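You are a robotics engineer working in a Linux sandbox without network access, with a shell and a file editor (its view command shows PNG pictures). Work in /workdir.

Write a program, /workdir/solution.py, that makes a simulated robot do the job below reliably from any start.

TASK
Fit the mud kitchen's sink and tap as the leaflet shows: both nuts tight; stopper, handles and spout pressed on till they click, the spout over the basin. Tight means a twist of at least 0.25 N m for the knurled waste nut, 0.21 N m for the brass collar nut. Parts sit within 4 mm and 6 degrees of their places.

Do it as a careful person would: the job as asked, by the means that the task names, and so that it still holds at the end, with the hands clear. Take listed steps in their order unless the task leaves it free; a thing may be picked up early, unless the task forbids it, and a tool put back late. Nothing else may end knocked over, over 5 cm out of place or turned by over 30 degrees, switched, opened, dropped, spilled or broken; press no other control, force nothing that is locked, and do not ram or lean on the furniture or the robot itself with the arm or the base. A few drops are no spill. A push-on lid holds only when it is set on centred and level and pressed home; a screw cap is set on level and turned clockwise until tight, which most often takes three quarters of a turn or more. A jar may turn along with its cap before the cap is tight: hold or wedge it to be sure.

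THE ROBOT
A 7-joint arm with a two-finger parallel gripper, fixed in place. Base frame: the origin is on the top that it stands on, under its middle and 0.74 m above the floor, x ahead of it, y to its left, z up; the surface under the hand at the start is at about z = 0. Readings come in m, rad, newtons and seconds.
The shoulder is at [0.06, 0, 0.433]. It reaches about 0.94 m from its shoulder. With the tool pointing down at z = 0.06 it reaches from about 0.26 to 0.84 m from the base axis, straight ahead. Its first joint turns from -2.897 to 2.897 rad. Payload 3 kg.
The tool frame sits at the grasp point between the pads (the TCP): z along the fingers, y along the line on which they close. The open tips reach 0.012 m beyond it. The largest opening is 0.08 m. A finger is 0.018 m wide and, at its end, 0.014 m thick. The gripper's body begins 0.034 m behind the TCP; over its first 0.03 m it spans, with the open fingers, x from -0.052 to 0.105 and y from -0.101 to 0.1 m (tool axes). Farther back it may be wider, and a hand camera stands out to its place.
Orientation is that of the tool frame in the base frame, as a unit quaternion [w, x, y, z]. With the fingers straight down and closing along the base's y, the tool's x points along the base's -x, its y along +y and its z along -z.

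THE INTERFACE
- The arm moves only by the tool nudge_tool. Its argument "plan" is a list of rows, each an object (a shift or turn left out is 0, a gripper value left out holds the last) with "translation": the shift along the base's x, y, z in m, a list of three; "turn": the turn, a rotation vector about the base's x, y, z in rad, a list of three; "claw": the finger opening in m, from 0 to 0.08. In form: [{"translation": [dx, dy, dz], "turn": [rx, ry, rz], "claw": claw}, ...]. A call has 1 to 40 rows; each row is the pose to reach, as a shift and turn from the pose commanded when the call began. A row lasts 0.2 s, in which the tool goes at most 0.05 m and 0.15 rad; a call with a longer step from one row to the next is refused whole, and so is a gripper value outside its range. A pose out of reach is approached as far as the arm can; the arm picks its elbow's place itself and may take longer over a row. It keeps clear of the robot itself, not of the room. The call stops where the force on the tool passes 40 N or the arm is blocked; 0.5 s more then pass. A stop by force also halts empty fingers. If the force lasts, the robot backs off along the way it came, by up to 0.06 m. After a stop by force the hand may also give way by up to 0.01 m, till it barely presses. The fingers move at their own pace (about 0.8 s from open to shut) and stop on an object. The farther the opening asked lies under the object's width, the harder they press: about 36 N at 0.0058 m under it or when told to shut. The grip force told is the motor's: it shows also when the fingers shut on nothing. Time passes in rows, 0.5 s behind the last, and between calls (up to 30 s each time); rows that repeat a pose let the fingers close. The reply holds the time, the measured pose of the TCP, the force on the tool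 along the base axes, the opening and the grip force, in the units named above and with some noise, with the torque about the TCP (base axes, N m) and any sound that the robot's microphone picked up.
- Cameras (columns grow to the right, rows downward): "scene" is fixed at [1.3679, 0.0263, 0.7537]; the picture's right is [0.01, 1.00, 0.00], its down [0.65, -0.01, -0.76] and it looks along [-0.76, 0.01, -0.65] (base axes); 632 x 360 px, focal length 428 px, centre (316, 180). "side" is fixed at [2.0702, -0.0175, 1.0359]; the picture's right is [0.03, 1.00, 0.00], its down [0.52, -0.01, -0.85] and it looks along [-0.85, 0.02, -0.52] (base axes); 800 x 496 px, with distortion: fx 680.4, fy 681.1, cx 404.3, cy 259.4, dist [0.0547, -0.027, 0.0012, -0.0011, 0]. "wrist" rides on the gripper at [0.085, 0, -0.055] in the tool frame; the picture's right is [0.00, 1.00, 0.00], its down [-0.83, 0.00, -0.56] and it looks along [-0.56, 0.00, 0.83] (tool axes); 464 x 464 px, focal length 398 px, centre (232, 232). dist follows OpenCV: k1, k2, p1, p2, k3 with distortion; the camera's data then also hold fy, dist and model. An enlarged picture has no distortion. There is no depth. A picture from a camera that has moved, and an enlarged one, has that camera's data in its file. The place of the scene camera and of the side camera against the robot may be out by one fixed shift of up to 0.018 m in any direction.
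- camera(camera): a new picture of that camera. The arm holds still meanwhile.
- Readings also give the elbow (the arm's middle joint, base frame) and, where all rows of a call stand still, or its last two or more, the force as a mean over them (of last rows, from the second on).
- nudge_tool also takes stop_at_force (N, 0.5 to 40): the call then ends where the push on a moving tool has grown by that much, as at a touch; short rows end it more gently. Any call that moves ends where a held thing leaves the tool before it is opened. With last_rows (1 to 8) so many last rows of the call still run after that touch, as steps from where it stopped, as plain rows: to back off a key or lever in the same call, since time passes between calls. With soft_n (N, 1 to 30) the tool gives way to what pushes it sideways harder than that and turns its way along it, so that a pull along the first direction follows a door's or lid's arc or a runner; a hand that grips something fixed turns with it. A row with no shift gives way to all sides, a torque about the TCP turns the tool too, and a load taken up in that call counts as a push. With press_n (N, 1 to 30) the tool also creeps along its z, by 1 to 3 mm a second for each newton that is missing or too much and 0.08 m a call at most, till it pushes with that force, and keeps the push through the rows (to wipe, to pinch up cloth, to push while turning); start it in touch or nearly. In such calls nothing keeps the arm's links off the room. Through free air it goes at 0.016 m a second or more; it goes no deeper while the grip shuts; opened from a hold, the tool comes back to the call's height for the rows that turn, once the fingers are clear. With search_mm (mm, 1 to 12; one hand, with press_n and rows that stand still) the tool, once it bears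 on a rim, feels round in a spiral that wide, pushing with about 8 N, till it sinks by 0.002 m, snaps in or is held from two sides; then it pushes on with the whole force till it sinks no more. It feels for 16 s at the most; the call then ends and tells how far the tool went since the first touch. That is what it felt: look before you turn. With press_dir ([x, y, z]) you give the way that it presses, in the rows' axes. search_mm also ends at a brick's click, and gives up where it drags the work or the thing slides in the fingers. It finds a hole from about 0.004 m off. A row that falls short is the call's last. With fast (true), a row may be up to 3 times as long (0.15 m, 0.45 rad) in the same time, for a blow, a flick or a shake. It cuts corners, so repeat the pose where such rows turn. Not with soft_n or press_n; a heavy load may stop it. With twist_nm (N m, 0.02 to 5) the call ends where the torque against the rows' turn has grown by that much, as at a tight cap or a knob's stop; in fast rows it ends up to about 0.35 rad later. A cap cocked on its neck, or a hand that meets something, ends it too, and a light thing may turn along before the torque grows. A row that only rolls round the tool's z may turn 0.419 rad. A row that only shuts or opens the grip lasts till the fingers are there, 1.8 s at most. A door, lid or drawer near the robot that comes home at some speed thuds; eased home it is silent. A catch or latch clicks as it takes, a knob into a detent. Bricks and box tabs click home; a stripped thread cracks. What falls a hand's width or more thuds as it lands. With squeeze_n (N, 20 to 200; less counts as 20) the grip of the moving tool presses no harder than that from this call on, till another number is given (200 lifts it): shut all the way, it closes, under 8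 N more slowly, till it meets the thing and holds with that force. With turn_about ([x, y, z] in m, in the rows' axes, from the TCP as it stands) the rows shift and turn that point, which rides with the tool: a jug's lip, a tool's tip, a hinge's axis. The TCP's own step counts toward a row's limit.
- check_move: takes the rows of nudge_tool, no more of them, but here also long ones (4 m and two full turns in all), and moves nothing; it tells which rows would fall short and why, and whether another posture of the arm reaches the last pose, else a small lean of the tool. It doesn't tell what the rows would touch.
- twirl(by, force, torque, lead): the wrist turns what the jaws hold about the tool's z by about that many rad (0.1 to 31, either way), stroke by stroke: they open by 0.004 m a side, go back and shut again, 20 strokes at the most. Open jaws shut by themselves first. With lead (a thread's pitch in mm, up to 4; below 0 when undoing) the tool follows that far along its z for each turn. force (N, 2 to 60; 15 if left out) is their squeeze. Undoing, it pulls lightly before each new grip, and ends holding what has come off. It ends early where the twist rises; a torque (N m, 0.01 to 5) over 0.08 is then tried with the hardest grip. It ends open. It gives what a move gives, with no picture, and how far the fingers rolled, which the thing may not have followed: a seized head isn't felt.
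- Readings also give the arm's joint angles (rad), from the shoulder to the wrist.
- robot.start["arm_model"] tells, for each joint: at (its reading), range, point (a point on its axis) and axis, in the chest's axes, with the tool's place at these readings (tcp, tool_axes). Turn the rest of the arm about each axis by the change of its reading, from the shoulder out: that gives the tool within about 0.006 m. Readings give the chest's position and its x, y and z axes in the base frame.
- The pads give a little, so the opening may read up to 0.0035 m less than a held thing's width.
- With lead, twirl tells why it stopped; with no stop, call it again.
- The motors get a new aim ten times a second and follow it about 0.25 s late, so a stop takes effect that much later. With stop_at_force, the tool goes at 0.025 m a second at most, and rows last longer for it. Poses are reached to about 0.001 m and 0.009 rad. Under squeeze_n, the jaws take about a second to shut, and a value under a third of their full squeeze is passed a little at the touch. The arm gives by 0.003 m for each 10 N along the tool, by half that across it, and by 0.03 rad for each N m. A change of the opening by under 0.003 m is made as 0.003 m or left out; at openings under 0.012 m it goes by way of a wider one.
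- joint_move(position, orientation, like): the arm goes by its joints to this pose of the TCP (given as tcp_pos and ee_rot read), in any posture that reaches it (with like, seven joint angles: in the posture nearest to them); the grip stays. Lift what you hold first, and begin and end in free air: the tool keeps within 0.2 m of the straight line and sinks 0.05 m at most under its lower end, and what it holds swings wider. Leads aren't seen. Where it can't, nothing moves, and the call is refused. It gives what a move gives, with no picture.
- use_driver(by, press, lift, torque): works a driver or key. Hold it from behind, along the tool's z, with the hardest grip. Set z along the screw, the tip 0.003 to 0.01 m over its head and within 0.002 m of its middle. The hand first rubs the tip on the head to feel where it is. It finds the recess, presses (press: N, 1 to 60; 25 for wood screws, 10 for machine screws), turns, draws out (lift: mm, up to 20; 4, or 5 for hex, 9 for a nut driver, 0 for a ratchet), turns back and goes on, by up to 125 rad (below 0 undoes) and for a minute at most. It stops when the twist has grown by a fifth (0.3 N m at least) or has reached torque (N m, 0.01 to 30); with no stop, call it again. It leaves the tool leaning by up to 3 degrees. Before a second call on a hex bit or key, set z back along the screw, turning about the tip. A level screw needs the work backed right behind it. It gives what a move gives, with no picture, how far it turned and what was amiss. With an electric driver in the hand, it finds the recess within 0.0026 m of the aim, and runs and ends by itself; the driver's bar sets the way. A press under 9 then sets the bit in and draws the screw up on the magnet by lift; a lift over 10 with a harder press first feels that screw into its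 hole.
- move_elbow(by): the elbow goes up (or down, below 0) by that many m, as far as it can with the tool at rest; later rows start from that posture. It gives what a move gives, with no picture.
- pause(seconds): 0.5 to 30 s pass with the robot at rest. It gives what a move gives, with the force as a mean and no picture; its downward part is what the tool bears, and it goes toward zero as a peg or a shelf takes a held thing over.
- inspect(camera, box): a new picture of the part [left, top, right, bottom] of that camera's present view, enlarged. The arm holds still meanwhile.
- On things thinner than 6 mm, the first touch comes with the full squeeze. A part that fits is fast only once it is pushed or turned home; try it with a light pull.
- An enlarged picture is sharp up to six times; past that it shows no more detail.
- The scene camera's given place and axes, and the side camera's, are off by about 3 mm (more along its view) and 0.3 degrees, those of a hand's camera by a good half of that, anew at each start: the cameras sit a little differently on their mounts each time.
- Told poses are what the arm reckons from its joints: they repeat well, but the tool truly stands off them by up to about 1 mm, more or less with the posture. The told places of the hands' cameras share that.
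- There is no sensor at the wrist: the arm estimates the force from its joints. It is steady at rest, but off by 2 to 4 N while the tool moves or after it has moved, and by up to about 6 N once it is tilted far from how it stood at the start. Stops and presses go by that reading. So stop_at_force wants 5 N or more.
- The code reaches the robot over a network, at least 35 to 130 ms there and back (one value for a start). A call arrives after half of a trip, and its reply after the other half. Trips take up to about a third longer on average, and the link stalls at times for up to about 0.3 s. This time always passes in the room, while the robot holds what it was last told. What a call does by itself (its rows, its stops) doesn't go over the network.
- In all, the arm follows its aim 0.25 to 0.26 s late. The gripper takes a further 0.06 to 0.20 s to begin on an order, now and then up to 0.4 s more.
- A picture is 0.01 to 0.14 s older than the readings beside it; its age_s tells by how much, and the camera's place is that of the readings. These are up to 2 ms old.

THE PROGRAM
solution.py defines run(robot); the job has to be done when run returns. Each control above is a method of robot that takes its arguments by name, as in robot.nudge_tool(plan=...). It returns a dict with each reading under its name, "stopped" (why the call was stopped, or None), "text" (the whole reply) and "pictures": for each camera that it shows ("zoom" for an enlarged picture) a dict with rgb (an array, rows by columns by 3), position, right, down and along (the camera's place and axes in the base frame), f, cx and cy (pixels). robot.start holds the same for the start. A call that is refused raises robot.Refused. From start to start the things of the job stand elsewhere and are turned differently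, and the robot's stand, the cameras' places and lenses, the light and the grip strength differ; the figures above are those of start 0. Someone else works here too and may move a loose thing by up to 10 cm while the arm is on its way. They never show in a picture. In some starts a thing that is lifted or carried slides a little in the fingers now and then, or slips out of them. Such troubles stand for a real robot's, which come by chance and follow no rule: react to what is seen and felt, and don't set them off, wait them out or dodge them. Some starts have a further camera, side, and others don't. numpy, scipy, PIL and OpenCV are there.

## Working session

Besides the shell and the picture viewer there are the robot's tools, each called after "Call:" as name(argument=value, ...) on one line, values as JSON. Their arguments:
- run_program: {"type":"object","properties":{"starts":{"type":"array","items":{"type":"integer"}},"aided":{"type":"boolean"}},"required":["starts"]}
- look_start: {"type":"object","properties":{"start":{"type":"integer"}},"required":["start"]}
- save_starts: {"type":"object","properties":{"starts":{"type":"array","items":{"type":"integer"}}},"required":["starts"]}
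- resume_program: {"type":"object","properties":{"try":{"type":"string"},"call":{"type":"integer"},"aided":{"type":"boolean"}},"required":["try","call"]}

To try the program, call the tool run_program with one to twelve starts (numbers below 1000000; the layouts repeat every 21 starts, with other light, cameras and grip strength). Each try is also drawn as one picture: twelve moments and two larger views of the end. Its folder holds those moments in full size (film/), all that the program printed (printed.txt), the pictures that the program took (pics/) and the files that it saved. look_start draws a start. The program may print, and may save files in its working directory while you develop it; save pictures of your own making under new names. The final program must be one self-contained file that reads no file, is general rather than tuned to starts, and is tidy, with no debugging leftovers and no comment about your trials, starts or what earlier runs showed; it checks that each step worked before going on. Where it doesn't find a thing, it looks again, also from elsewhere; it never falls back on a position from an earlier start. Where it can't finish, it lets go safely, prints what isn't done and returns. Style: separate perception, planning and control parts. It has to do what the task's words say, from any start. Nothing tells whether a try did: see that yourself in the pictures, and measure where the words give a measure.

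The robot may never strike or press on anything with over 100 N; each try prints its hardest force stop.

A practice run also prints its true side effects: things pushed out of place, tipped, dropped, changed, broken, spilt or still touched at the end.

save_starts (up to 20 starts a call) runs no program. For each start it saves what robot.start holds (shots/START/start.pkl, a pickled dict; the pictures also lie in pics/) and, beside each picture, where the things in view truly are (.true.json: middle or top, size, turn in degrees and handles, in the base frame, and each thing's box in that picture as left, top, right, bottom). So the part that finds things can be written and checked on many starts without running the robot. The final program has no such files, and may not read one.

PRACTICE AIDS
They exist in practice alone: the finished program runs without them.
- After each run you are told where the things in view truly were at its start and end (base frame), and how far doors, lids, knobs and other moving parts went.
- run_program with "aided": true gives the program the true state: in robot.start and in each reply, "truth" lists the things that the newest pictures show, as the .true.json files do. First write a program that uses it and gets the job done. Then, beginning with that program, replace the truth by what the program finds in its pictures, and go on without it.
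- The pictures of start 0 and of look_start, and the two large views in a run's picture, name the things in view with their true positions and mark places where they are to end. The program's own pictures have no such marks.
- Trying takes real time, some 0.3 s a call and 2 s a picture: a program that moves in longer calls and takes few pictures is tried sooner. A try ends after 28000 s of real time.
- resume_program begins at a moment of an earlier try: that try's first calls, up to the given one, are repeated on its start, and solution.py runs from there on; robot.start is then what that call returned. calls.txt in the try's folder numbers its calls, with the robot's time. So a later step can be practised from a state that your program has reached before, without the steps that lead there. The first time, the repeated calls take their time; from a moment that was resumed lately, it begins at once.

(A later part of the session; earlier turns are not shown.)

```bash
cd /workdir; cat src/h_job.py
```

```text
# ======================================================================================
# The job
# ======================================================================================

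ATTEMPTS = 10
TRIES_PER_GRIP = 2
TOUCH = 7                 # the growth of the force that counts as a touch
SNAG = 15                 # and as being caught
ROOM = 0.04               # the clearance at which the fingers and the elbow may move freely
FEELING_PUSH = 10         # with which a part that has missed its seat feels for it
FEELING_WIDTH = 3         # mm
THREAD_LEAD = 1.5         # mm
THREAD_PUSH = 10
PRESSES = (12, 20, 26, 30)
TIGHT_FIT = 28            # the most that the gasket is pushed with
# Where along the gasket, the hand's yaw, the opening, and from which height to which (mm).
GASKET_PUSHES = ((0, np.pi / 2, 0.034, 135, 120.3), (0.032, 0, 0.004, 124, 112), (-0.032, 0, 0.004, 119, 112))
# How far a part may be off its expected pose at the first look before a grip, and at the second.
ON_TABLE = (0.006, 0.006, 0, 0, 0, 0.08), (0.002, 0.002, 0, 0, 0, 0.02)
ON_SEAT = (0.0012, 0.0012, 0.003, 0.03, 0.03, 0.1), (0.0005, 0.0005, 0.001, 0.01, 0.01, 0.02)
SURVEY_SPOTS = ((-0.08, -0.33), (-0.2, 0.0), (-0.06, 0.3))
SPARE_SPOTS = ((0.05, -0.35), (-0.22, -0.45), (-0.2, 0.3), (0.05, 0.35), (-0.1, 0.5))


class Fitter:
    def __init__(self, robot):
        self.hand, self.planner, self.scene = Hand(robot), Planner(robot.start), Scene()
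        self.held = None          # the name of the part in the fingers
        self.grip = None          # the tool's pose in that part's frame
        self.first_grip = None    # what that was when the part was taken
        self.tries = 0            # how often the part has been brought to its seat in this grip

    # ---- moving and looking ----

    def travel(self, goal, opening=None):
        """Goes to the goal by a free way, and changes the opening where there is room."""
        hand, planner = self.hand, self.planner
        load = carry(inv(self.grip), SHAPES[self.held].skin()) if self.held else NO_LOAD
        skin = hand_skin(hand.opening, load if opening is None else hand_skin(opening))
        hand.aim, solids = hand.tool, self.scene.solids(self.held)
        postures, gaps = planner.route(hand.aim, hand.joints, goal, skin, solids)
        tools = planner.arm.forward(postures)[0]
        tools[-1] = goal
        roomy = np.flatnonzero(gaps >= ROOM)
        if not planner.is_followed(postures, solids):
            for index in hops(postures):
                if not hand.swing(tools[index], postures[index]):
                    hand.glide(tools[index])
        elif len(roomy):
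            first, last = roomy[0] if opening is not None else 0, roomy[-1] + 1
            hand.follow(tools[:first], gaps)
            hand.follow(tools[first:last], gaps[first:], opening)
            if abs(hand.joints[2] - postures[last - 1, 2]) > 0.25:      # the elbow has drifted aside
                hand.swing(hand.aim, postures[last - 1])
            hand.follow(tools[last:], gaps[last:])
        else:
            hand.follow(tools, gaps)
        if opening is not None:
            hand.fingers(opening)

    def view(self, target, distance, bearing=None, slant=0.0):
        self.travel(self.planner.viewpoint(self.hand.aim, self.hand.mount, target, distance, self.scene.solids(),
                                           self.scene.screens(), bearing, slant), 0.08)
        return self.hand.look()

    def views(self, targets, *viewpoint):
        """Pictures of those of the targets that can be looked at."""
        for target in targets:
            try:
                yield self.view(target, *viewpoint)
            except Trouble as trouble:
                print(f"a view is left out: {trouble}")

    def survey(self):
        """Finds the worktop, the leaflet and the parts, and calibrates the camera on the way."""
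        scene, hand = self.scene, self.hand
        sweep = [radius * heading(np.radians(angle)) for radius in (0.52, 0.68)
                 for angle in (30, 0, -35, 60, -65, 95, -95)]
        worktop = next((frame for frame in map(find_worktop, self.views(sweep, 0.58)) if frame is not None), None)
        if worktop is None:
            raise Trouble("the worktop is not to be seen")
        scene.set_worktop(worktop)

        overview = list(self.views([spot(worktop, *at) for at in SURVEY_SPOTS], 0.56))
        leaflet, support = find_leaflet(overview, worktop)
        note("leaflet", support, leaflet)
        if support < 0.5:
            overview += self.views([spot(worktop, -0.25, y) for y in (-0.25, 0.25)], 0.62)
            leaflet, support = find_leaflet(overview, worktop)
        scene.others["leaflet"] = LEAFLET.solids_at(leaflet)
        scene.others["unexplored"] = [box((-2000, 2000), (-2000, 2000), (0, 135))]

        middle = spot(worktop, -0.07, 0, DECK * MM)
        around = [self.view(middle, 0.27, yaw_of(worktop) + k * np.pi / 2, 0.55) for k in range(4)]
        worktop, hand.mount = calibrate(around + overview, worktop, hand.mount)
        note("calibrated", worktop, hand.mount)
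        scene.set_worktop(worktop)

        missing = [name for name in PARTS if not scene.find_handed_out(name, overview)]
        for view in self.views([spot(worktop, *at) for at in SPARE_SPOTS if missing], 0.45):
            missing = [name for name in missing if not scene.find_handed_out(name, [view])]
            if not missing:
                break
        del scene.others["unexplored"]

    def search(self, name):
        """Looks for a part afresh: on its seat or in the basin if it was last there, then round
        where it was, then all over the table."""
        scene = self.scene
        scene.lose(name)
        near = [scene.last_seen[name] * (1, 1, 0)] if name in scene.last_seen else []
        if near and apart(near[0], place(scene.seat(name))) < 0.04 and self.inspect(name):
            return
        if near and apart(near[0], place(scene.worktop)) < 0.1 and self.look_into_basin(name):
            return
        examined = []
        for view in self.views(near + [spot(scene.worktop, *at) for at in SURVEY_SPOTS + SPARE_SPOTS], 0.45):
            if name == "gasket":      # the board may have been moved, with the spout on it
                scene.find_handed_out("spout", [view])
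            for lead in scene.leads(name, view)[:3]:
                if all(apart(lead, other) > 0.025 for other in examined):
                    examined.append(lead)
                    if self.examine(name, lead):
                        return
        raise Trouble(f"the {name} is not to be seen")

    def examine(self, name, target):
        """Looks at a place from three sides, to see whether the part lies there and how."""
        distance, outward = 0.18 + 1.7 * SHAPES[name].ball[1], self.planner.arm.azimuth(target)
        views = []
        for turn in (-2, 0, 2):
            views += self.views([target], distance, outward + turn, 0.5)
        return len(views) > 1 and self.scene.find_stray(name, target, views)

    def look_into_basin(self, name):
        """Steel on steel shows only by its edges."""
        scene = self.scene
        if name != "waste nut":
            return False
        floor = scene.seat("seal")
        view = self.view(place(floor), 0.25)
        scene.parts[name] = floor
        if not scene.confirm(name, [view], (0.004, 0.004, 0.002, 0.1, 0.1, 0), (0.045, 0.045, 0, 0, 0, 0)):
            del scene.parts[name]
        return name in scene.parts

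    # ---- taking, carrying and letting go ----

    def take(self, name, planners):
        """Closes the fingers on a part, wherever it is by then, in the first grip that one of the
        planners finds. Returns which of them it was."""
        scene, hand, part = self.scene, self.hand, PARTS[name]
        for _ in range(4):
            plans = ((planner, planner(hand.aim, scene, name)) for planner in planners)
            planner, grip = next((plan for plan in plans if plan[1] is not None), (None, None))
            if grip is None:
                scene.lose(name)
                raise Trouble(f"the {name} cannot be gripped where it lies")
            far, near = ON_SEAT if scene.is_set_on(name) else ON_TABLE
            planned = scene.parts[name] @ grip
            self.travel(planned @ pose(-APPROACH * UP), part.opening * MM)
            if not scene.confirm(name, [hand.look()], far):
                scene.lose(name)
                raise Trouble(f"the {name} is no longer where it was")
            tool = scene.parts[name] @ grip
            if norm(place(tool) - place(planned)) > 0.004:
                continue
            hand.glide(tool @ pose(-0.04 * UP), 0.01)
            stopped = hand.line(tool, 0.005, stop_at_force=TOUCH + 3)
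            if stopped or not scene.confirm(name, [hand.look()], near):
                self.planner.shunned.append(tool)
                hand.glide(tool @ pose(-APPROACH * UP), 0.008)
                continue
            if apart(place(scene.parts[name] @ grip), place(hand.tool)) > 1.2 * MM:
                hand.aim = hand.tool
                hand.glide(scene.parts[name] @ grip, 0.004)
            hand.fingers(part.width * MM if name == "seal" else 0)
            self.held, self.tries = name, 0
            self.grip = self.first_grip = settled(name, inv(scene.parts[name]) @ hand.tool)
            self.check_hold()
            return planner
        scene.lose(name)
        raise Trouble(f"the fingers do not get at the {name}")

    def check_hold(self, view=None):
        """Empty fingers shut. They are not shut on the soft seal, so that it has to be seen."""
        name, frame = self.held, self.hand.tool @ inv(self.grip)
        self.scene.parts[name] = frame
        if self.hand.opening < 2 * MM or name == "seal" and view and colour_share(SHAPES[name], frame, view) < 0.25:
            self.held = None
            self.scene.lose(name)
            raise Trouble(f"the {name} is not in the fingers")

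    def measure_hold(self):
        """Sees how the part sits in the fingers."""
        name, view = self.held, self.hand.look()
        self.check_hold(view)
        frame = self.scene.parts[name] = view.tool @ inv(self.first_grip)
        if name == "seal":
            self.scene.parts[name] = frame @ level((0, 0, 0), yaw_of(self.first_grip))
            seen = self.scene.confirm(name, [view], (0.004, 0.0003, 0.001, 0, 0.03, 0), (0.005, 0, 0.003, 0, 0.1, 0),
                                      view.tool, SQUEEZED_SEAL)
        else:
            roll = 0.12 if name == "spout" else 0.04
            seen = self.scene.confirm(name, [view], (0.003, 0.001, 0.003, 0.03, 0.06, 0.02),
                                      (0.007, 0.001, 0.007, roll, 0.15, 0.03), view.tool)
        if not seen:
            raise Trouble(f"the {name} is not seen in the fingers")
        self.scene.parts[name] = without_depth_error(SHAPES[name], self.scene.parts[name], self.first_grip, view)
        self.grip = inv(self.scene.parts[name]) @ view.tool

    def release(self, name):
        """Opens the fingers, if they hold the part, and draws them back."""
        hand = self.hand
        if self.held:
            hand.ease()
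            self.held, self.scene.parts[name] = None, hand.tool @ inv(self.grip)
            opening = min(PARTS[name].opening * MM, hand.opening + 0.03)
            if hand.opening < opening:
                sag = (opening - hand.opening) / 2 * abs(hand.aim[2, 1])
                hand.run([shifted(hand.aim, sag * UP)] * 4, opening)
            away = UP if name == "basin" else -hand.aim[:3, 2]
            if hand.line(shifted(hand.aim, 0.05 * away), 0.005, stop_at_force=SNAG):
                raise Trouble(f"the fingers are caught at the {name}")

    def set_down(self):
        """Sets the held part on a free spot of the table, as nearly upright as the grip allows."""
        name, hand = self.held, self.hand
        tool = self.planner.rest(hand.aim, self.scene, name, self.grip)
        if tool is None:
            raise Trouble(f"there is no room to set the {name} down")
        self.travel(shifted(tool, LIFT * UP))
        self.check_hold()
        self.set_down_here(LIFT + MM)

    def set_down_here(self, depth=0.4):
        name, hand = self.held, self.hand
        hand.sink(depth, TOUCH, 0.003)
        note("set down", name, unrest(name, hand.tool @ inv(self.grip)), tilt_of(hand.tool), hand.tool @ inv(self.grip) @ (0, 0, 0, 1))
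        self.release(name)
        self.scene.lose(name)

    def height(self):
        """Of the held part's foot over the table, in mm."""
        return (inv(self.scene.worktop) @ self.hand.tool @ inv(self.grip))[2, 3] / MM

    def set_on(self, name):
        """Carries the held part over its seat, lines it up and lowers it until it rests."""
        scene, hand, part = self.scene, self.hand, PARTS[name]
        seat = self.planner.seat(hand.aim, scene, name, self.grip) if self.tries < TRIES_PER_GRIP else None
        if seat is None:
            self.set_down()
            raise Trouble(f"the {name} cannot be brought to its seat in this grip")
        self.tries += 1

        def tool_at(height):
            return shifted(seat, (height - part.set_on) * MM * UP) @ self.grip

        self.travel(tool_at(part.over + HOVER / MM))
        self.measure_hold()
        if self.planner.best_seat(hand.aim, scene, name, self.grip, [seat], -2 * MM) is None:
            raise Trouble(f"the {name} has moved in the fingers")
        if hand.lower(tool_at(part.entry + 1.5), ((part.over - part.entry) * MM + HOVER) / 4.4, TOUCH):
            depth = (self.height() - part.set_on + (0 if name == "seal" else 7)) * MM
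            if name == "basin":     # the outer finger has to stay above the deck
                depth = carry(hand.tool, hand_skin(hand.opening))[:, 2].min() - (DECK + 3) * MM
            hand.sink(depth, TOUCH)
        if self.height() > part.set_on + 3 and name not in ("seal", "gasket") and is_upright(name, self.grip):
            hand.feel_in(FEELING_PUSH, FEELING_WIDTH)
        scene.parts[name] = hand.tool @ inv(self.grip)
        note("set on", name, self.height(), place(inv(seat) @ scene.parts[name]) / MM)
        if self.height() > part.set_on + 3:
            raise Trouble(f"the {name} does not go onto its seat")

    # ---- fixing ----

    def hold_upright(self, name):
        """Holds a part that is set on with the tool on its axis."""
        if not (self.held and is_upright(name, self.grip)):
            self.release(name)
            self.take(name, [self.planner.grip_to_fix])
            self.hand.aim = self.hand.tool
            self.hand.glide(self.true_to_seat(name, self.height()), 0.002)

    def true_to_seat(self, name, height):
        """The tool's pose that has the held part on the axis of its seat, at that height."""
        seat, period = self.scene.seat(name, height), SHAPES[name].period
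        turn = yaw_of(inv(seat) @ self.hand.tool @ inv(self.grip))
        return seat @ level((0, 0, 0), turn - wrap(turn, period) if period else turn) @ self.grip

    def screw(self, name):
        part = PARTS[name]
        self.hold_upright(name)
        for force in sorted({part.preload, THREAD_PUSH}, reverse=True):
            self.hand.press(force)
        for _ in range(6):
            stopped = self.hand.twirl(part.torque, THREAD_LEAD)
            if stopped:
                break
        note("screwed", name, self.height(), stopped)
        self.release(name)
        if "torque asked" not in str(stopped):
            raise Trouble(f"the {name} is not tight")

    def click(self, name):
        self.hold_upright(name)
        for force in PRESSES:
            self.hand.press(force)
            if self.hand.clicks:
                break
        note("clicked", name, self.height(), force, self.hand.clicks)
        self.release(name)
        if not self.hand.clicks:
            raise Trouble(f"the {name} has not clicked")

    def flatten(self, name):
        """The gasket is a tight fit. It is guided past the stems' shoulders by its middle and
        then pushed down with the fingertips: astride the post, and last on either side of it."""
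        scene, hand = self.scene, self.hand
        if self.held or scene.offset(name)[1] > 0.022:
            self.hold_upright(name)
            lowest = GASKET_PUSHES[0][-1] - self.grip[2, 3] / MM
            hand.lower(self.true_to_seat(name, max(114, lowest)), 0.002, TIGHT_FIT)
            note("pushed", self.height())
            self.measure_hold()
            if scene.offset(name)[1] > 0.024 or scene.offset(name)[2] > 0.08:
                raise Trouble("the gasket sticks on the stems")
            self.release(name)
        for along, yaw, opening, start, end in GASKET_PUSHES:
            tools = [scene.seat(name, 175) @ hand_down((along, 0, 0), yaw + turn) for turn in (0, np.pi)]
            above = self.planner.nearest(hand.aim, tools, hand_skin(opening), scene.solids(name))
            self.travel(above, opening)
            hand.sink((175 - start) * MM, TOUCH, 0.005)
            hand.lower(shifted(above, (end - 175) * MM * UP), 0.003, TIGHT_FIT)
            note("flatten", hand.tool[2, 3], hand.push)
            hand.glide(above, 0.012)
        scene.parts[name] = scene.seat(name)

    def centre(self, name):
        """Lets the basin drop in. If it lies on top of the drain, pushes it over from inside."""
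        scene, hand = self.scene, self.hand
        if self.held:
            return self.release(name)
        way = place(scene.seat(name)) - place(scene.parts[name])
        frame = level(place(scene.worktop), np.arctan2(way[1], way[0]))
        tools = [frame @ hand_down((0.045, 0, 0.135), yaw) for yaw in (0, np.pi)]
        above = self.planner.nearest(hand.aim, tools, hand_skin(0.004), scene.solids())
        self.travel(above, 0.004)
        hand.sink(0.021, TOUCH)
        hand.line(shifted(hand.aim, 0.024 * frame[:3, 0]), 0.002, stop_at_force=12)
        hand.glide(above, 0.006)

    # ---- the steps ----

    def inspect(self, name):
        """Looks whether a part is on its seat, and how it sits there."""
        part, scene = PARTS[name], self.scene
        seat = scene.seat(name, (part.seat[2] + part.set_on) / 2)
        distance = 0.3 if name in ("basin", "gasket", "bridge", "spout") else 0.2
        view = self.view(spot(seat, z=SHAPES[name].top / 2), distance, slant=0.6)
        scene.parts[name] = seat
        rise = ((part.set_on - part.seat[2]) / 2 + 3) * MM
        if not scene.confirm(name, [view], (0.003, 0.003, 0.004, 0.05, 0.05, 0.05), (0.003, 0.003, rise, 0, 0, 0)):
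            scene.lose(name)
            return False
        note("inspect", name, scene.offset(name))
        return True

    def attempt(self, name):
        """Fits the part. One that has fallen over or lies awkwardly is only set down properly.
        Returns whether the part is home."""
        scene, planner = self.scene, self.planner
        if name not in scene.parts:
            self.search(name)
        if not self.held and not scene.is_set_on(name):
            purpose = self.take(name, [planner.grip_to_set_on, planner.grip_to_set_down])
            self.hand.rise(LIFT)
            self.hand.clicks = 0
            if purpose == planner.grip_to_set_down:
                self.set_down()
                return False
            self.measure_hold()
        if self.held:
            self.set_on(name)
        getattr(self, PARTS[name].fixing)(name)
        return self.inspect(name) and scene.is_home(name)

    def install(self, name):
        troubled = False
        for _ in range(ATTEMPTS):
            try:
                if troubled:
                    self.recover()
                troubled = False
                if self.attempt(name):
                    return
            except Trouble as trouble:
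                print(f"{trouble}; trying again")
                troubled = self.held is not None or not troubled
        raise Trouble(f"the {name} could not be fitted")

    def recover(self):
        """Lifts the hand clear. A part that sits badly in the fingers is set down."""
        self.hand.yield_to_force()
        self.hand.line(shifted(self.hand.aim, 0.04 * UP), 0.005, stop_at_force=TIGHT_FIT)
        if self.held:
            try:
                self.measure_hold()
            except Trouble as trouble:
                print(trouble)
                if self.held:
                    self.set_down()

    def give_up(self):
        """Leaves the hand empty and clear of the work. A held part is set down on the table or,
        failing that, on whatever is under it."""
        for step in (self.recover, self.set_down, self.set_down_here):
            try:
                if self.held or step == self.recover:
                    step()
            except Trouble as trouble:
                print(trouble)


def run(robot):
    fitter, to_do = Fitter(robot), list(PARTS)
    try:
        fitter.survey()
        while to_do:
            fitter.install(to_do[0])
            print(f"the {to_do.pop(0)} is fitted")
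    except Trouble as trouble:
        print(f"{trouble}; not done: {', '.join(to_do)}")
        fitter.give_up()
```

```bash
cd /workdir; cat src/d_finders.py; sed -n '148,166p' src/e_planning.py
```

```text
def find_worktop(view):
    """The worktop's pose from its red and blue dots, or None."""
    def dots(colour):
        _, _, stats, middles = cv2.connectedComponentsWithStats((view.colour(colour) > 0.4).astype(np.uint8))
        points = view.on_level(middles + 0.5, DECK * MM)
        radii = np.sqrt(stats[:, cv2.CC_STAT_AREA] / np.pi) * view.pixel_size(points)
        return points[np.abs(radii / MM - DOT_RADIUS) < 3.5]

    results = []
    for red, blue in itertools.product(dots("red"), dots("blue")):
        if abs(apart(red, blue) / MM - (DOTS["blue"] - DOTS["red"])) < 10:
            yaw = np.arctan2(red[0] - blue[0], blue[1] - red[1])
            frame = level((red + blue) / 2, yaw) @ pose((-STEM_LINE * MM, 0, -DECK * MM))
            results.append(fit(WORKTOP, frame, [view], (0.006, 0.006, 0, 0, 0, 0.03)))
    frame, support = max(results, key=lambda result: result[1], default=(None, 0))
    return frame if support > 0.4 else None


def calibrate(views, worktop, mount):
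    """The worktop's pose and the camera's true mount, from views of the worktop all round."""
    leeway = np.array([0.01, 0.01, 0, 0.002, 0.002, 0.03] + [0.004] * 3 + [0.006] * 3)

    def corrected(values):
        return np.array([worktop, mount]) @ poses((values * leeway).reshape(2, 6))

    def misses(values):
        frame, camera = corrected(values)
        return np.concatenate([((o.view.project(carry(frame, o.points), o.view.tool @ camera) - targets)
                                * normals).sum(1) * weights for o, (targets, normals, weights) in found] + [values])

    values = np.zeros(12)
    for reach in (10, 6, 4, 3, 2, 2):
        frame, camera = corrected(values)
        for view in views:
            view.camera = view.tool @ camera
        found = [(o, o.match(frame, reach)) for o in outlines_of(WORKTOP, frame, views)]
        values = least_squares(misses, values, loss="cauchy", f_scale=reach / 4).x
    return corrected(values)


def find_leaflet(views, worktop):
    """The leaflet stands behind the worktop; it is told by the table's colour round its face."""
    def face(across, up):
        return np.array([(LEAFLET_TOP[0] * u, y, LEAFLET_TOP[1] * u) for y in across for u in up]) * MM

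    width, height = np.linspace(-195, 195, 9), np.linspace(0.05, 0.95, 6)
    inner = np.vstack([face(width, (0.05, 0.5, 0.95)), face((-195, 195), height)])
    outer = np.vstack([face(width, (0,)) + 0.015 * EX, face((-225, 225), height)])
    frames = np.array([worktop @ level((x, y, 0), yaw) for x in np.arange(-0.42, -0.15, 0.01)
                       for y in np.arange(-0.22, 0.221, 0.01) for yaw in np.arange(-0.6, 0.61, 0.05)])
    merit = 0
    for view in views:
        table = view.colour("table") - 0.5
        table[view.covered(finger_solids(view.opening), view.tool) | view.covered(WORKTOP.solids, worktop)] = 0
        table = cv2.copyMakeBorder(table[1:-1, 1:-1], 1, 1, 1, 1, cv2.BORDER_CONSTANT, value=0)
        merit += (view.sample(table, view.project(carry(frames, outer))).mean(1)
                  - view.sample(table, view.project(carry(frames, inner))).mean(1))
    screens = WORKTOP.solids_at(worktop)
    return fit(LEAFLET, frames[np.argmax(merit)], views, (0.012, 0.015, 0, 0, 0, 0.05), screens=screens)


CELL = 2 * MM


def stencils(shape):
    """For each way that the shape may be turned: its area seen from above, and a band round it."""
    skin = shape.skin(CELL)
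    reach = apart(skin, 0).max()
    middle = int(reach / CELL) + 8
    for yaw in np.arange(0, min(shape.period, np.pi) or 1e-3, 0.008 / reach):
        area = np.zeros((2 * middle + 1,) * 2, np.float32)
        area[tuple(np.round(carry(level((0, 0, 0), yaw), skin)[:, :2] / CELL).astype(int).T + middle)] = 1
        area = cv2.morphologyEx(area, cv2.MORPH_CLOSE, np.ones((2, 2)), anchor=(0, 0))
        band = cv2.dilate(area, np.ones((11, 11))) - cv2.dilate(area, np.ones((3, 3)))
        yield yaw, area / area.sum(), band / band.sum()


def colour_matches(shape, view, height, possible, count=3):
    """The best places (match, pose) for the shape, standing at that height, going by its colour."""
    middle = view.on_level(view.centre, height + shape.top)
    steps = np.arange(-0.8, 0.8, CELL / norm(middle - place(view.camera))) * norm(middle - place(view.camera))
    cells = middle + steps[:, None, None] * EX + steps[None, :, None] * EY
    pixels = view.project(cells)
    shown = view.holds(pixels) & (view.sample(view.finger_mask(), pixels) < 0.5)
    colour = view.sample(view.colour(shape.colour), pixels) * shown
    doubt = np.where(shown, colour, 0.5).astype(np.float32)
    yaws, matches = [], []
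    for yaw, area, band in stencils(shape):
        yaws.append(yaw)
        matches.append(cv2.filter2D(colour, -1, area) * (1 - cv2.filter2D(doubt, -1, band)) ** 2)
    best, which = np.max(matches, 0) * possible(cells - shape.top * UP), np.argmax(matches, 0)
    results = []
    for _ in range(count):
        cell = np.unravel_index(best.argmax(), best.shape)
        results.append((best[cell], level(cells[cell] - shape.top * UP, yaws[which[cell]])))
        best[apart(cells, cells[cell]) < 0.03] = 0
    return results


def find_part(shape, views, height, screens, possible):
    """The likeliest pose for an upright part, and its merit from 0 to 1."""
    matches = [(match, frame, view) for view in views
               for match, frame in colour_matches(shape, view, height, possible) if match > 0.15]
    turn = 0.012 / apart(shape.skin(), 0).max() if shape.period else 0
    best = None, 0.0
    for match, frame, view in sorted(matches, key=lambda entry: -entry[0])[:5]:
        for yaw in (0, np.pi) if shape.period > np.pi else (0,):
            found, support = fit(shape, frame @ level((0, 0, 0), yaw), [view], (0.005, 0.005, 0, 0, 0, turn),
                                 screens=screens)
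            if (merit := support * np.sqrt(match)) > best[1]:
                best = found, merit
    return best


NEUTRAL = 0.35            # the colour match that speaks neither for a pose nor against it


def patches(view, colour):
    """For each patch of the colour map: its middle pixel, its mask, its width and the side of its area."""
    mask = cv2.morphologyEx((colour > 0.4).astype(np.uint8), cv2.MORPH_CLOSE, np.ones((7, 7)))
    count, labels, stats, middles = cv2.connectedComponentsWithStats(mask)
    for label in range(1, count):
        pixel = view.pixel_size(view.on_level(middles[label], 0.04))
        yield middles[label], labels == label, norm(stats[label, 2:4]) * pixel, np.sqrt(stats[label, 4]) * pixel


def find_lying(shape, target, views, colours, screens, guesses):
    """The pose of a part that lies near the target in whatever way, and its merit from 0 to 1.

    Chrome shows its colour only where it faces the sky. So the upward faces are first brought
    onto as much of the colour as they can cover in all of the views. Then the edges are fitted,
    for the best of these poses and for the guesses."""
    skin, normals = shape.surface(240)
    middle = pose(shape.ball[0])
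    levers = np.array([np.sqrt(np.mean(np.cross(skin - place(middle), axis) ** 2) * 3) for axis in np.eye(3)])
    spread = np.r_[1, 1, 1, 1 / levers * (1, 1, bool(shape.period))]

    def match(stack):
        """How much each point faces upwards, and how well it has the colour."""
        points = carry(stack, skin)
        return ramp(stack[..., 2, :3] @ normals.T, 0.3, 1), np.mean(
            [view.sample(colour, view.project(points)) for view, colour in zip(views, colours)], 0)

    def cover(stack, _):
        upward, colour = match(stack)
        under_table = -(stack[:, 2, :3] @ skin.T).min(1) - stack[:, 2, 3] - MM
        return (upward * (colour - NEUTRAL)).mean(1) - 10 * under_table.clip(0)

    def alike(first, second):
        return distance_to(shape.solids, carry(inv(first) @ second, skin), 0.01).max() < 4 * MM

    tips = [(0, 0, 0), np.pi * EX] + [side * np.pi / 2 * axis for side in (-1, 1) for axis in (EX, EY)]
    turns = [level((0, 0, 0), yaw) @ pose(turn=tip) for tip in tips for yaw in np.arange(0, 2 * np.pi, 0.7)]
    turns += list(poses(np.c_[np.zeros((40, 3)), Rotation.random(40, 0).as_rotvec()]))
    frames = pose(target) @ np.array(turns) @ inv(middle)
    frames = climb(cover, frames, middle, spread * (1, 1, 1, 0, 0, 0), (0.02, 0.01, 0.005), 20)
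    frames = climb(cover, frames, middle, spread, np.geomspace(0.007, 0.0007, 12), 20)
    best = None, 0.0
    for frame in [*guesses, *distinct(frames, alike, 14)]:
        frame, support = fit(shape, frame, views, 0.002 * spread, frame @ middle, screens)
        upward, colour = match(frame[None])
        sunk = -distance_to(screens, carry(frame, skin), 0).min()
        merit = support * ramp(np.average(colour, weights=upward), 0.1, 0.7) ** 0.5 * ramp(sunk, 0.012, 0.002)
        if merit > best[1]:
            best = frame, merit
    return best


def colour_share(shape, frame, view, screens=()):
    """How well the part has its colour if it stands at that pose: its top, or the whole of it."""
    skin = shape.skin(4 * MM)
    skin = skin[view.sees(carry(frame, skin), shape.solids_at(frame) + list(screens))]
    if not len(skin):
        return 0.0
    match = view.sample(view.colour(shape.colour), view.project(carry(frame, skin))[None])[0]
    on_top = np.abs(skin[:, 2] - shape.top) < 2.5 * MM
    return max(match.mean(), match[on_top].mean() if on_top.sum() >= 3 else 0.0)


def without_depth_error(shape, frame, first_grip, view):
    """A held part's pose, moved along the line of sight to about plumb under where it was gripped.

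    One picture tells the distance badly, and a part that slides in the fingers goes downwards."""
    ahead = unit(np.cross(view.tool[:3, 1], UP))
    sight = unit(spot(frame, *shape.ball[0]) - place(view.camera))
    slide = (place(frame @ first_grip) - place(view.tool)) @ ahead
    return shifted(frame, -sight * slide * (sight @ ahead) / ((sight @ ahead) ** 2 + 0.25 ** 2))


class Scene:
    """What has been seen: the worktop, the leaflet, the wooden rests and the parts."""

    def __init__(self):
        self.worktop = None
        self.parts = {}
        self.others = {"unexplored": [box((-2000, 2000), (-2000, 2000), (0, 280))]}
        self.last_seen = {}       # where the parts that are missing were last
        self.bare_spots = []      # places on the table that parts were handed out on

    def solids(self, without=None):
        parts = [SHAPES[name].solids_at(frame) for name, frame in self.parts.items() if name != without]
        return sum([*self.others.values(), *parts], [TABLE])

    def screens(self, without=None):
        return [solid for key, solids in self.others.items() if key != "unexplored" for solid in solids] + [
            solid for name, frame in self.parts.items() if name != without for solid in SHAPES[name].solids_at(frame)]

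    def set_worktop(self, frame):
        self.worktop, self.others["worktop"] = frame, WORKTOP.solids_at(frame)

    def seat(self, name, height=None):
        x, y, z = PARTS[name].seat
        return self.worktop @ level(np.array([x, y, z if height is None else height]) * MM, PARTS[name].turn)

    def offset(self, name):
        """How far the part is from its seat: sideways, upwards and by its angle."""
        frame, period = inv(self.seat(name)) @ self.parts[name], SHAPES[name].period
        turn = abs(wrap(yaw_of(frame), period)) if period else 0
        return apart(place(frame), 0), frame[2, 3], max(tilt_of(frame), turn)

    def is_set_on(self, name):
        if name not in self.parts:
            return False
        aside, above, angle = self.offset(name)
        low = above < (PARTS[name].set_on - PARTS[name].seat[2] + 3) * MM
        return low and (aside < 0.02 if name == "basin" else aside < 4 * MM and angle < 0.15)

    def is_home(self, name):
        """The seal may still sit up its tube; the nut takes it down."""
        aside, above, angle = self.offset(name)
        return self.is_set_on(name) and aside < 4 * MM and (name == "seal" or above < 3 * MM and angle < 0.07)

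    def lose(self, name):
        if name in self.parts:
            self.last_seen[name] = spot(self.parts.pop(name), *SHAPES[name].ball[0])

    def in_bounds(self, points):
        x, y, _ = np.moveaxis(carry(inv(self.worktop), points), -1, 0)
        return (np.abs(x + 0.13) < 0.33) & (np.abs(y) < 0.65)

    def on_table(self, points):
        free = distance_to(self.others["worktop"] + self.others.get("leaflet", []), points * (1, 1, 0), 0.01) > 0.008
        return free & (apart(points, place(self.worktop)) > 0.12) & self.in_bounds(points)

    def put(self, name, frame):
        """Notes where a part is, and with it the wooden rest that it may be on."""
        self.parts[name] = frame
        if tilt_of(frame) < 0.1 and abs(frame[2, 3] - REST_HEIGHT.get(name, -1)) < 3 * MM:
            if name == "seal":
                self.others["seal rest"] = [solid.at(level(place(frame) * (1, 1, 0))) for solid in SEAL_REST]
            if name == "spout":
                board = level(place(frame), yaw_of(frame)) @ pose(-place(SPOUT_ON_BOARD))
                self.others["board"] = [solid.at(board) for solid in BOARD]

    def find_standing(self, name, views, possible):
        """The likeliest pose for a part that stands as it was handed out, and its merit."""
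        screens = self.others["worktop"] + self.others.get("leaflet", [])
        if name != "spout":
            return find_part(SHAPES[name], views, REST_HEIGHT.get(name, 0), screens, possible)
        board, merit = find_part(BOARD_WITH_SPOUT, views, 0, screens, possible)
        return None if board is None else board @ SPOUT_ON_BOARD, merit

    def find_handed_out(self, name, views):
        """Looks all over the views for a part that stands as it was handed out."""
        frame, merit = self.find_standing(name, views, self.on_table)
        note("search", name, merit, frame)
        if merit < (0.45 if name == "spout" else 0.55):
            return False
        self.put(name, frame)
        if name not in REST_HEIGHT:
            self.bare_spots.append(place(frame))
        return True

    def stray_colour(self, name, view):
        """Where the view shows the part's colour, other than on the things that are known."""
        hidden = view.covered(self.others["leaflet"] + ROBOT_STAND, pose()) | (view.finger_mask() > 0)
        things = [[solid] for solid in self.others["worktop"]]
        things += [self.others[key] for key in ("board", "seal rest") if key in self.others]
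        things += [SHAPES[other].solids_at(frame) for other, frame in self.parts.items() if other != name]
        colour = np.where(hidden, np.float32(NEUTRAL), view.colour(SHAPES[name].colour) * view.foreign(things))
        for _, mask, width, _ in patches(view, colour):
            if width > 6 * SHAPES[name].ball[1]:
                colour[mask] = NEUTRAL
        return colour

    def leads(self, name, view):
        """The places where the view may show a missing part, the likeliest first."""
        leads, radius = [], SHAPES[name].ball[1]
        for pixel, _, width, side in patches(view, self.stray_colour(name, view)):
            if width > 0.7 * radius and side > 0.25 * radius:
                ray = np.linspace(place(view.camera), view.on_level(pixel, 0), 200)
                point = ray[np.argmax(distance_to(self.solids(name), ray, 0.02) < 0.01)]
                if self.in_bounds(point):
                    away = apart(point, self.last_seen.get(name, point))
                    leads.append((abs(np.log(width / (2.4 * radius))) + away / 0.3, point))
        return [point for _, point in sorted(leads, key=lambda lead: lead[0])]

    def find_stray(self, name, target, views):
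        """Looks for a part in views from round the target. It may have fallen over or onto something."""
        shape = SHAPES[name]
        colours = [self.stray_colour(name, view) for view in views]
        standing, _ = self.find_standing(name, views, lambda points: apart(points, target) < 2 * shape.ball[1])
        guesses = [] if standing is None else [standing]
        frame, merit = find_lying(shape, target, views, colours, self.screens(name), guesses)
        note("stray", name, merit, frame, views)
        if merit < 0.5:
            return False
        frame = shape.squared(frame)
        if frame[2, 2] > np.cos(0.08) and abs(frame[2, 3]) < 2.5 * MM:
            frame = level(place(frame) * (1, 1, 0), yaw_of(frame))
        self.put(name, frame)
        return True

    def confirm(self, name, views, leeway, search=None, pivot=None, shape=None):
        """Looks for a part about where it was last known, and notes where it is."""
        shape, screens, frame = shape or SHAPES[name], self.screens(name), self.parts[name]
        pivot = level(place(frame), yaw_of(frame)) if pivot is None else pivot
        shows = np.r_[1, 1, 1, (np.abs(frame[:3, 2] @ pivot[:3, :3]) < 0.85) | bool(shape.period)]
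        frame, support = fit(shape, frame, views, leeway * shows, pivot, screens, (search or leeway) * shows)
        colour = max(colour_share(shape, frame, view, screens) for view in views)
        note("confirm", name, support, colour, frame, self.parts[name], pivot, views)
        if support < 0.4 or colour < 0.3 * ramp(support, 0.75, 0.55):     # glare may hide the colour
            return False
        self.parts[name] = frame
        return True
    yaws = [yaw + skew for yaw in (0, np.pi) for skew in (-0.3, -0.15, 0.15, 0.3) if name in PLATES]
    return top_grips(name, yaws, np.arange(-0.06, 0.061, 0.01), (0, 0.1, -0.1, 0.2, -0.2, 0.4, -0.4, 0.6, -0.6))


def settled(name, grip):
    """The grip once the part has been lifted: the basin sags, and a plate turns square to the fingers."""
    if name == "basin":
        return grip @ pose(turn=(np.sign(place(grip) @ grip[:3, 1]) * BASIN_SAG, 0, 0))
    if name in PLATES and abs(grip[1, 1]) > 0.9:
        return moved(grip, pose(place(grip)), (0, 0, 0, 0, 0, np.arctan(grip[0, 1] / grip[1, 1])))
    return grip


def side_grips(name):
    """The ways to hold a part that has fallen over, from all round each line that it can be pinched on."""
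    height = SHAPES[name].top
    plate = [pose((x, y, height / 2), turn) for x in (-0.029, 0.029)
             for y, turn in ((0, (0, 0, 0)), (-0.009, np.pi / 2 * EX), (0.009, np.pi / 2 * EX))]
    cross = [level(z * UP, yaw) for z in (0.006, 0.02) for yaw in (np.pi / 4, -np.pi / 4)]
```

```bash
cd /workdir; cat dev/q23.py dev/harness.py dev/r1.py dev/e6.py dev/mk6.sh dev/sum.sh dev/t.sh
```

```text
from dbg import *
import time,os,copy
def scenes():
    if os.path.exists('scenes.pkl'): S=pickle.load(open('scenes.pkl','rb'))
    else:
        S={}
        for r,n in ((51,2),(51,18),(47,15),(41,7),(51,12),(47,17)):
            f=surveyed(r,n); sc=f.scene; S[n]=(calls(r,n)['start'],sc.worktop,sc.parts,{k:[(s.low,s.high,s.radius,s.bore,s.frame) for s in v] for k,v in sc.others.items()},sc.bare_spots)
        pickle.dump(S,open('scenes.pkl','wb'))
    return S
def make(S,n,name):
    st,W,parts,others,spots=S[n]; sc=Scene(); sc.worktop=W; sc.parts=dict(parts); sc.others={k:[Solid(*s) for s in v] for k,v in others.items()}; sc.bare_spots=spots
    for nm in list(PARTS)[:list(PARTS).index(name)]: sc.parts[nm]=sc.seat(nm)
    return sc,Planner(st),tool_pose(st)
REST={'seal':[0],'waste nut':[0,np.pi,np.pi/2],'stopper':[0,2.05,2.05,0.7],'collar nut':[0,np.pi,np.pi/2],'red handle':[0,np.pi,1.05,1.05],'gasket':[0],'bridge':[0,np.pi/2],'spout':[np.pi/2,-np.pi/2]}
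def drop(sc,name,rg,where):
    sh=SHAPES[name]; skin=sh.skin(3*MM); others=[s for s in sc.solids(name) if s is not TABLE]
    a,b=place(sc.parts[name]),place(sc.seat(name))
    for _ in range(300):
        R=level((0,0,0),rg.uniform(0,6.28))@pose(turn=rg.choice(REST[name])*EX)@level((0,0,0),np.pi/4*(name=='red handle'))
        p=a+rg.uniform(0,1.1)*(b-a)+np.r_[rg.normal(0,.04,2),0]; pts=carry(R,skin); T=shifted(R,p*(1,1,0)-pts.mean(0)*(1,1,0)-pts[:,2].min()*UP)
        x,y,_=carry(inv(sc.worktop),p[None])[0]/MM; ondeck=DECK_X[0]<x<DECK_X[1] and abs(y)<160
        if where=='deck':
            if not ondeck or np.hypot(x,y)<92: continue
            T=shifted(T,(DECK+.3)*MM*UP)
        elif ondeck: continue
        if distance_to(others,carry(T,skin),.01).min()<0: continue
        if where=='wall':
            u=unit((place(sc.worktop)-p)*(1,1,0))
            for _ in range(150):
                if distance_to(others,carry(shifted(T,MM*u),skin),.01).min()<0: break
                T=shifted(T,MM*u)
            else: continue
        return T
if __name__=='__main__':
    S=scenes(); rg=np.random.default_rng(int(sys.argv[1])); names=sys.argv[3].split(',') if len(sys.argv)>3 else list(REST)
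    for where in sys.argv[2].split(','):
      for name in names:
        out=[]; t=time.time()
        for n in S:
            sc,pl,start=make(S,n,name); T=drop(sc,name,rg,where)
            if T is None: continue
            sc.parts[name]=SHAPES[name].squared(T); r='on' if pl.grip_to_set_on(start,sc,name) is not None else 'dn' if pl.grip_to_set_down(start,sc,name) is not None else None
            m=spot(inv(sc.worktop)@T,*SHAPES[name].ball[0])/MM
            out.append(r or 'NO(%d %d,%d t%.1f r%.2f)'%(n,m[0],m[1],np.arccos(T[2,2]),apart(place(T),pl.arm.shoulder)))
        print(where,name,*out,'%.0fs'%(time.time()-t),flush=True)


import pickle as _pk
def say(*a):
    with open('say.txt','a') as f: print(*a,file=f)
np.set_printoptions(precision=3,suppress=True,linewidth=220)
class Tap:
    """records every call; replays an earlier record first if given"""
    def __init__(s,robot,replay=None,upto=0):
        s.r=robot; s.Refused=robot.Refused if robot else RuntimeError; s.log=[]; s.old=[]; s.start=robot.start if robot else None
        if replay:
            d=_pk.load(open(replay,'rb')); s.start=d['start']; s.old=d['calls'][:upto]
    def __getattr__(s,name):
        def f(**k):
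            n=len(s.log)
            if n<len(s.old):
                nm,k0,r=s.old[n]
                assert nm==name,(n,nm,name)
                k=k0
            else:
                try: r=getattr(s.r,name)(**k)
                except s.Refused as e: r=e
            s.log.append((name,k,r))
            if isinstance(r,Exception): say(n+1,name,'REFUSED',r); raise r
            if 'tcp_pos' in r and name!='pause':
                known=('clock','tcp_pos','ee_rot','wrist_force','moment','gripper_width','grasp_force','joint angles','elbow','chest position','chest axes',"joints allow a turn about the tool's z of",'mean force','stops so far')
                extra=[l[:160] for l in r['text'].split('\n') if l.split(':')[0] not in known]
                say('  ',n+1,name[:5],len(k.get('plan',[])),{a:b for a,b in k.items() if a not in('plan','like','position','orientation')} or '','t%.0f'%r['clock'],np.round(np.array(r['tcp_pos'])*1e3,1),'F',r['wrist_force'],'w',r['gripper_width'],'q3 %.2f q5 %.2f'%(r['joint angles'][2],r['joint angles'][4]),*extra)
            return r
        return f
    def save(s): _pk.dump(dict(start=s.start,calls=s.log),open('calls.pkl','wb'))
NOTES=[]; TAP=[None]
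def _p(f): return np.round(place(f)*1e3,1)
def note(kind,*a):
    n=len(TAP[0].log) if TAP[0] else 0
    if kind=='confirm':
        name,sup,col,f,old,pivot,vs=a; R=(old if pivot is None else pivot)[:3,:3]
        NOTES.append((n,name,f,[v.camera for v in vs]))
        say('*',n,'confirm',name,'sup %.2f col %.2f'%(sup,col),_p(f),'d',np.round((place(f)-place(old))@R*1e3,1),'r',np.round(turn_between(old,f)@R,3))
    elif kind=='search': say('*',n,'search',a[0],'%.2f'%a[1],None if a[2] is None else (_p(a[2]),round(float(np.degrees(yaw_of(a[2]))))))
    elif kind=='stray':
        nm,m,f,vs=a
        if f is not None: NOTES.append((n,nm,f,[v.camera for v in vs])); say('*',n,'stray',nm,'%.2f'%m,'mid',np.round(spot(f,*SHAPES[nm].ball[0])*1e3,1),'tilt %.0f'%np.degrees(np.arccos(np.clip(f[2,2],-1,1))),TRUTH(nm))
        else: say('*',n,'stray',nm,'none',TRUTH(nm))
    elif kind=='local': NOTES.append((n,'worktop',a[1],[a[3].camera])); say('*',n,'local %.2f'%a[0],np.round(place(inv(a[2])@a[1])*1e3,2))
    elif kind=='calibrated': say('*',n,'W',_p(a[0]),np.degrees(turn_between(np.eye(4),a[0])),'mount',_p(a[1])); NOTES.append((n,'calib',a[0],a[1]))
    elif kind=='leaflet': say('*',n,'leaflet %.2f'%a[0],_p(a[1]))
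    else: say('*',n,kind,*[np.round(x,4) if isinstance(x,(float,tuple,np.ndarray)) else x for x in a])
def devrun(robot,body,replay=None,upto=0):
    import traceback,time,builtins
    tap=TAP[0]=Tap(robot,replay,upto); t=time.time()
    globals()['print']=lambda *a,**k: builtins.print(*a,**k) if k else say('#',*a)
    try: body(tap)
    except Exception: say(traceback.format_exc())
    finally:
        say('real time %.0f'%(time.time()-t)); tap.save(); _pk.dump(NOTES,open('notes.pkl','wb'))

def resumed(tap,done):
    """survey from the record, then go on from the present state"""
    f=Fitter(tap); f.survey(); tap.old=[]; f.hand.reading=tap.r.start; f.hand.aim=f.hand.tool
    for n in done: f.scene.parts[n]=f.scene.seat(n)
    return f

TN={'basin':'small steel basin','seal':'red waste seal','waste nut':'knurled waste nut','stopper':'black sink stopper','gasket':'black tap gasket','bridge':'chrome tap bridge','collar nut':'brass collar nut','red handle':'red tap handle','blue handle':'blue tap handle','spout':'swan neck spout'}
def TRUTH(nm):
    for _,_,r in TAP[0].log[::-1][:3]:
        tt=r.get('truth') if isinstance(r,dict) else None
        if tt:
            tt=tt['things'] if isinstance(tt,dict) else tt
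            e=[x for x in tt if x['name']==TN[nm]]
            if e: return 'true %s tilt %s'%(np.round(np.array(e[0]['centre'])*1e3).tolist(),e[0]['tilt'])
    return ''

def hand_now(tap,rec):
    """a Hand for a resumed run"""
    now=tap.start; tap.start=_pk.load(open(rec,'rb'))['start']; h=Hand(tap); h.reading=now; h.aim=h.tool; return h
_run=run
_inst=Fitter.install
def _install(s,name): say('=====',name); _inst(s,name)
Fitter.install=_install
def body(tap): _run(tap)
def run(robot): devrun(robot,body)
"""injected drops: the first carry of each part ends by opening the fingers on the way"""
import random as _rnd
def body(tap):
    f=Fitter(tap); f.survey(); rg=_rnd.Random(SEED+int(abs(f.scene.worktop[0,3])*1e6)); armed={n for n in DROPS}
    h=f.hand; follow=h.follow
    def bad_follow(tools,gaps,claw=None):
        if f.held in armed and len(tools)>5:
            armed.discard(f.held); k=max(1,int(len(tools)*rg.uniform(0.0,FAR_SHARE))); follow(tools[:k],gaps,claw)
            h.aim=h.tool; t=h.aim@pose(turn=(rg.gauss(0,.08),rg.gauss(0,.25),0)); h.run([blend(h.aim,t,s/6) for s in range(1,7)])
            say('EV drop',f.held,np.round(place(inv(f.scene.worktop)@h.tool)*1e3)); h.run([h.aim]*4,min(0.08,h.opening+0.02)); h.run([h.aim]*5,0.0434 if f.held=='seal' else 0)
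            raise Trouble('dropped')
        follow(tools,gaps,claw)
    h.follow=bad_follow
    for name in NAMES:
        say('=====',name)
        try: f.install(name); say('EV fitted',name)
        except Trouble as t: say('EV FAILED',name,t); f.give_up()
def run(robot): devrun(robot,body)
cd /workdir; sh dev/mk.sh e6; echo "SEED=$1; FAR_SHARE=$2; NAMES=list(PARTS)[$3]; DROPS=list(PARTS)[${4:-$3}]" >> solution.py
cd /workdir; for d in runs/$1_start*; do echo "--- $d"; sed 's/  */ /g; s/\[ /[/g; s/confirm //; s/array//g; s/stopped in row/STOP/; s/q3.*q5 [-0-9.]*//; s/(the readings are from after.*//; s/stop_at_force/saf/; s/nudge //; s/; the commanded.*//' $d/say.txt | grep -v "is fitted" | grep -E '^#|sup 0\.[0-4]|col 0\.[0-4]|passed its limit|left the tool|REFUSED|Error|blocked|out of reach|thud|crack|search.* 0\.[0-5]|real time' | grep -v REFUSED | cut -c1-140; done
cd /workdir; sed -n "/===== ${2:-gasket}/,/===== ${3:-zzz}/p" runs/$1/say.txt | sed 's/  */ /g; s/\[ /[/g; s/confirm //; s/array//g; s/stopped in row/STOP/; s/the force on the tool changed by as much as was asked; the commanded.*//; s/q3.*q5 [-0-9.]*//; s/(the readings are from after.*//; s/stop_at_force/saf/; s/nudge //' | cut -c1-140 | grep -v -e File -e '~~~'
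```

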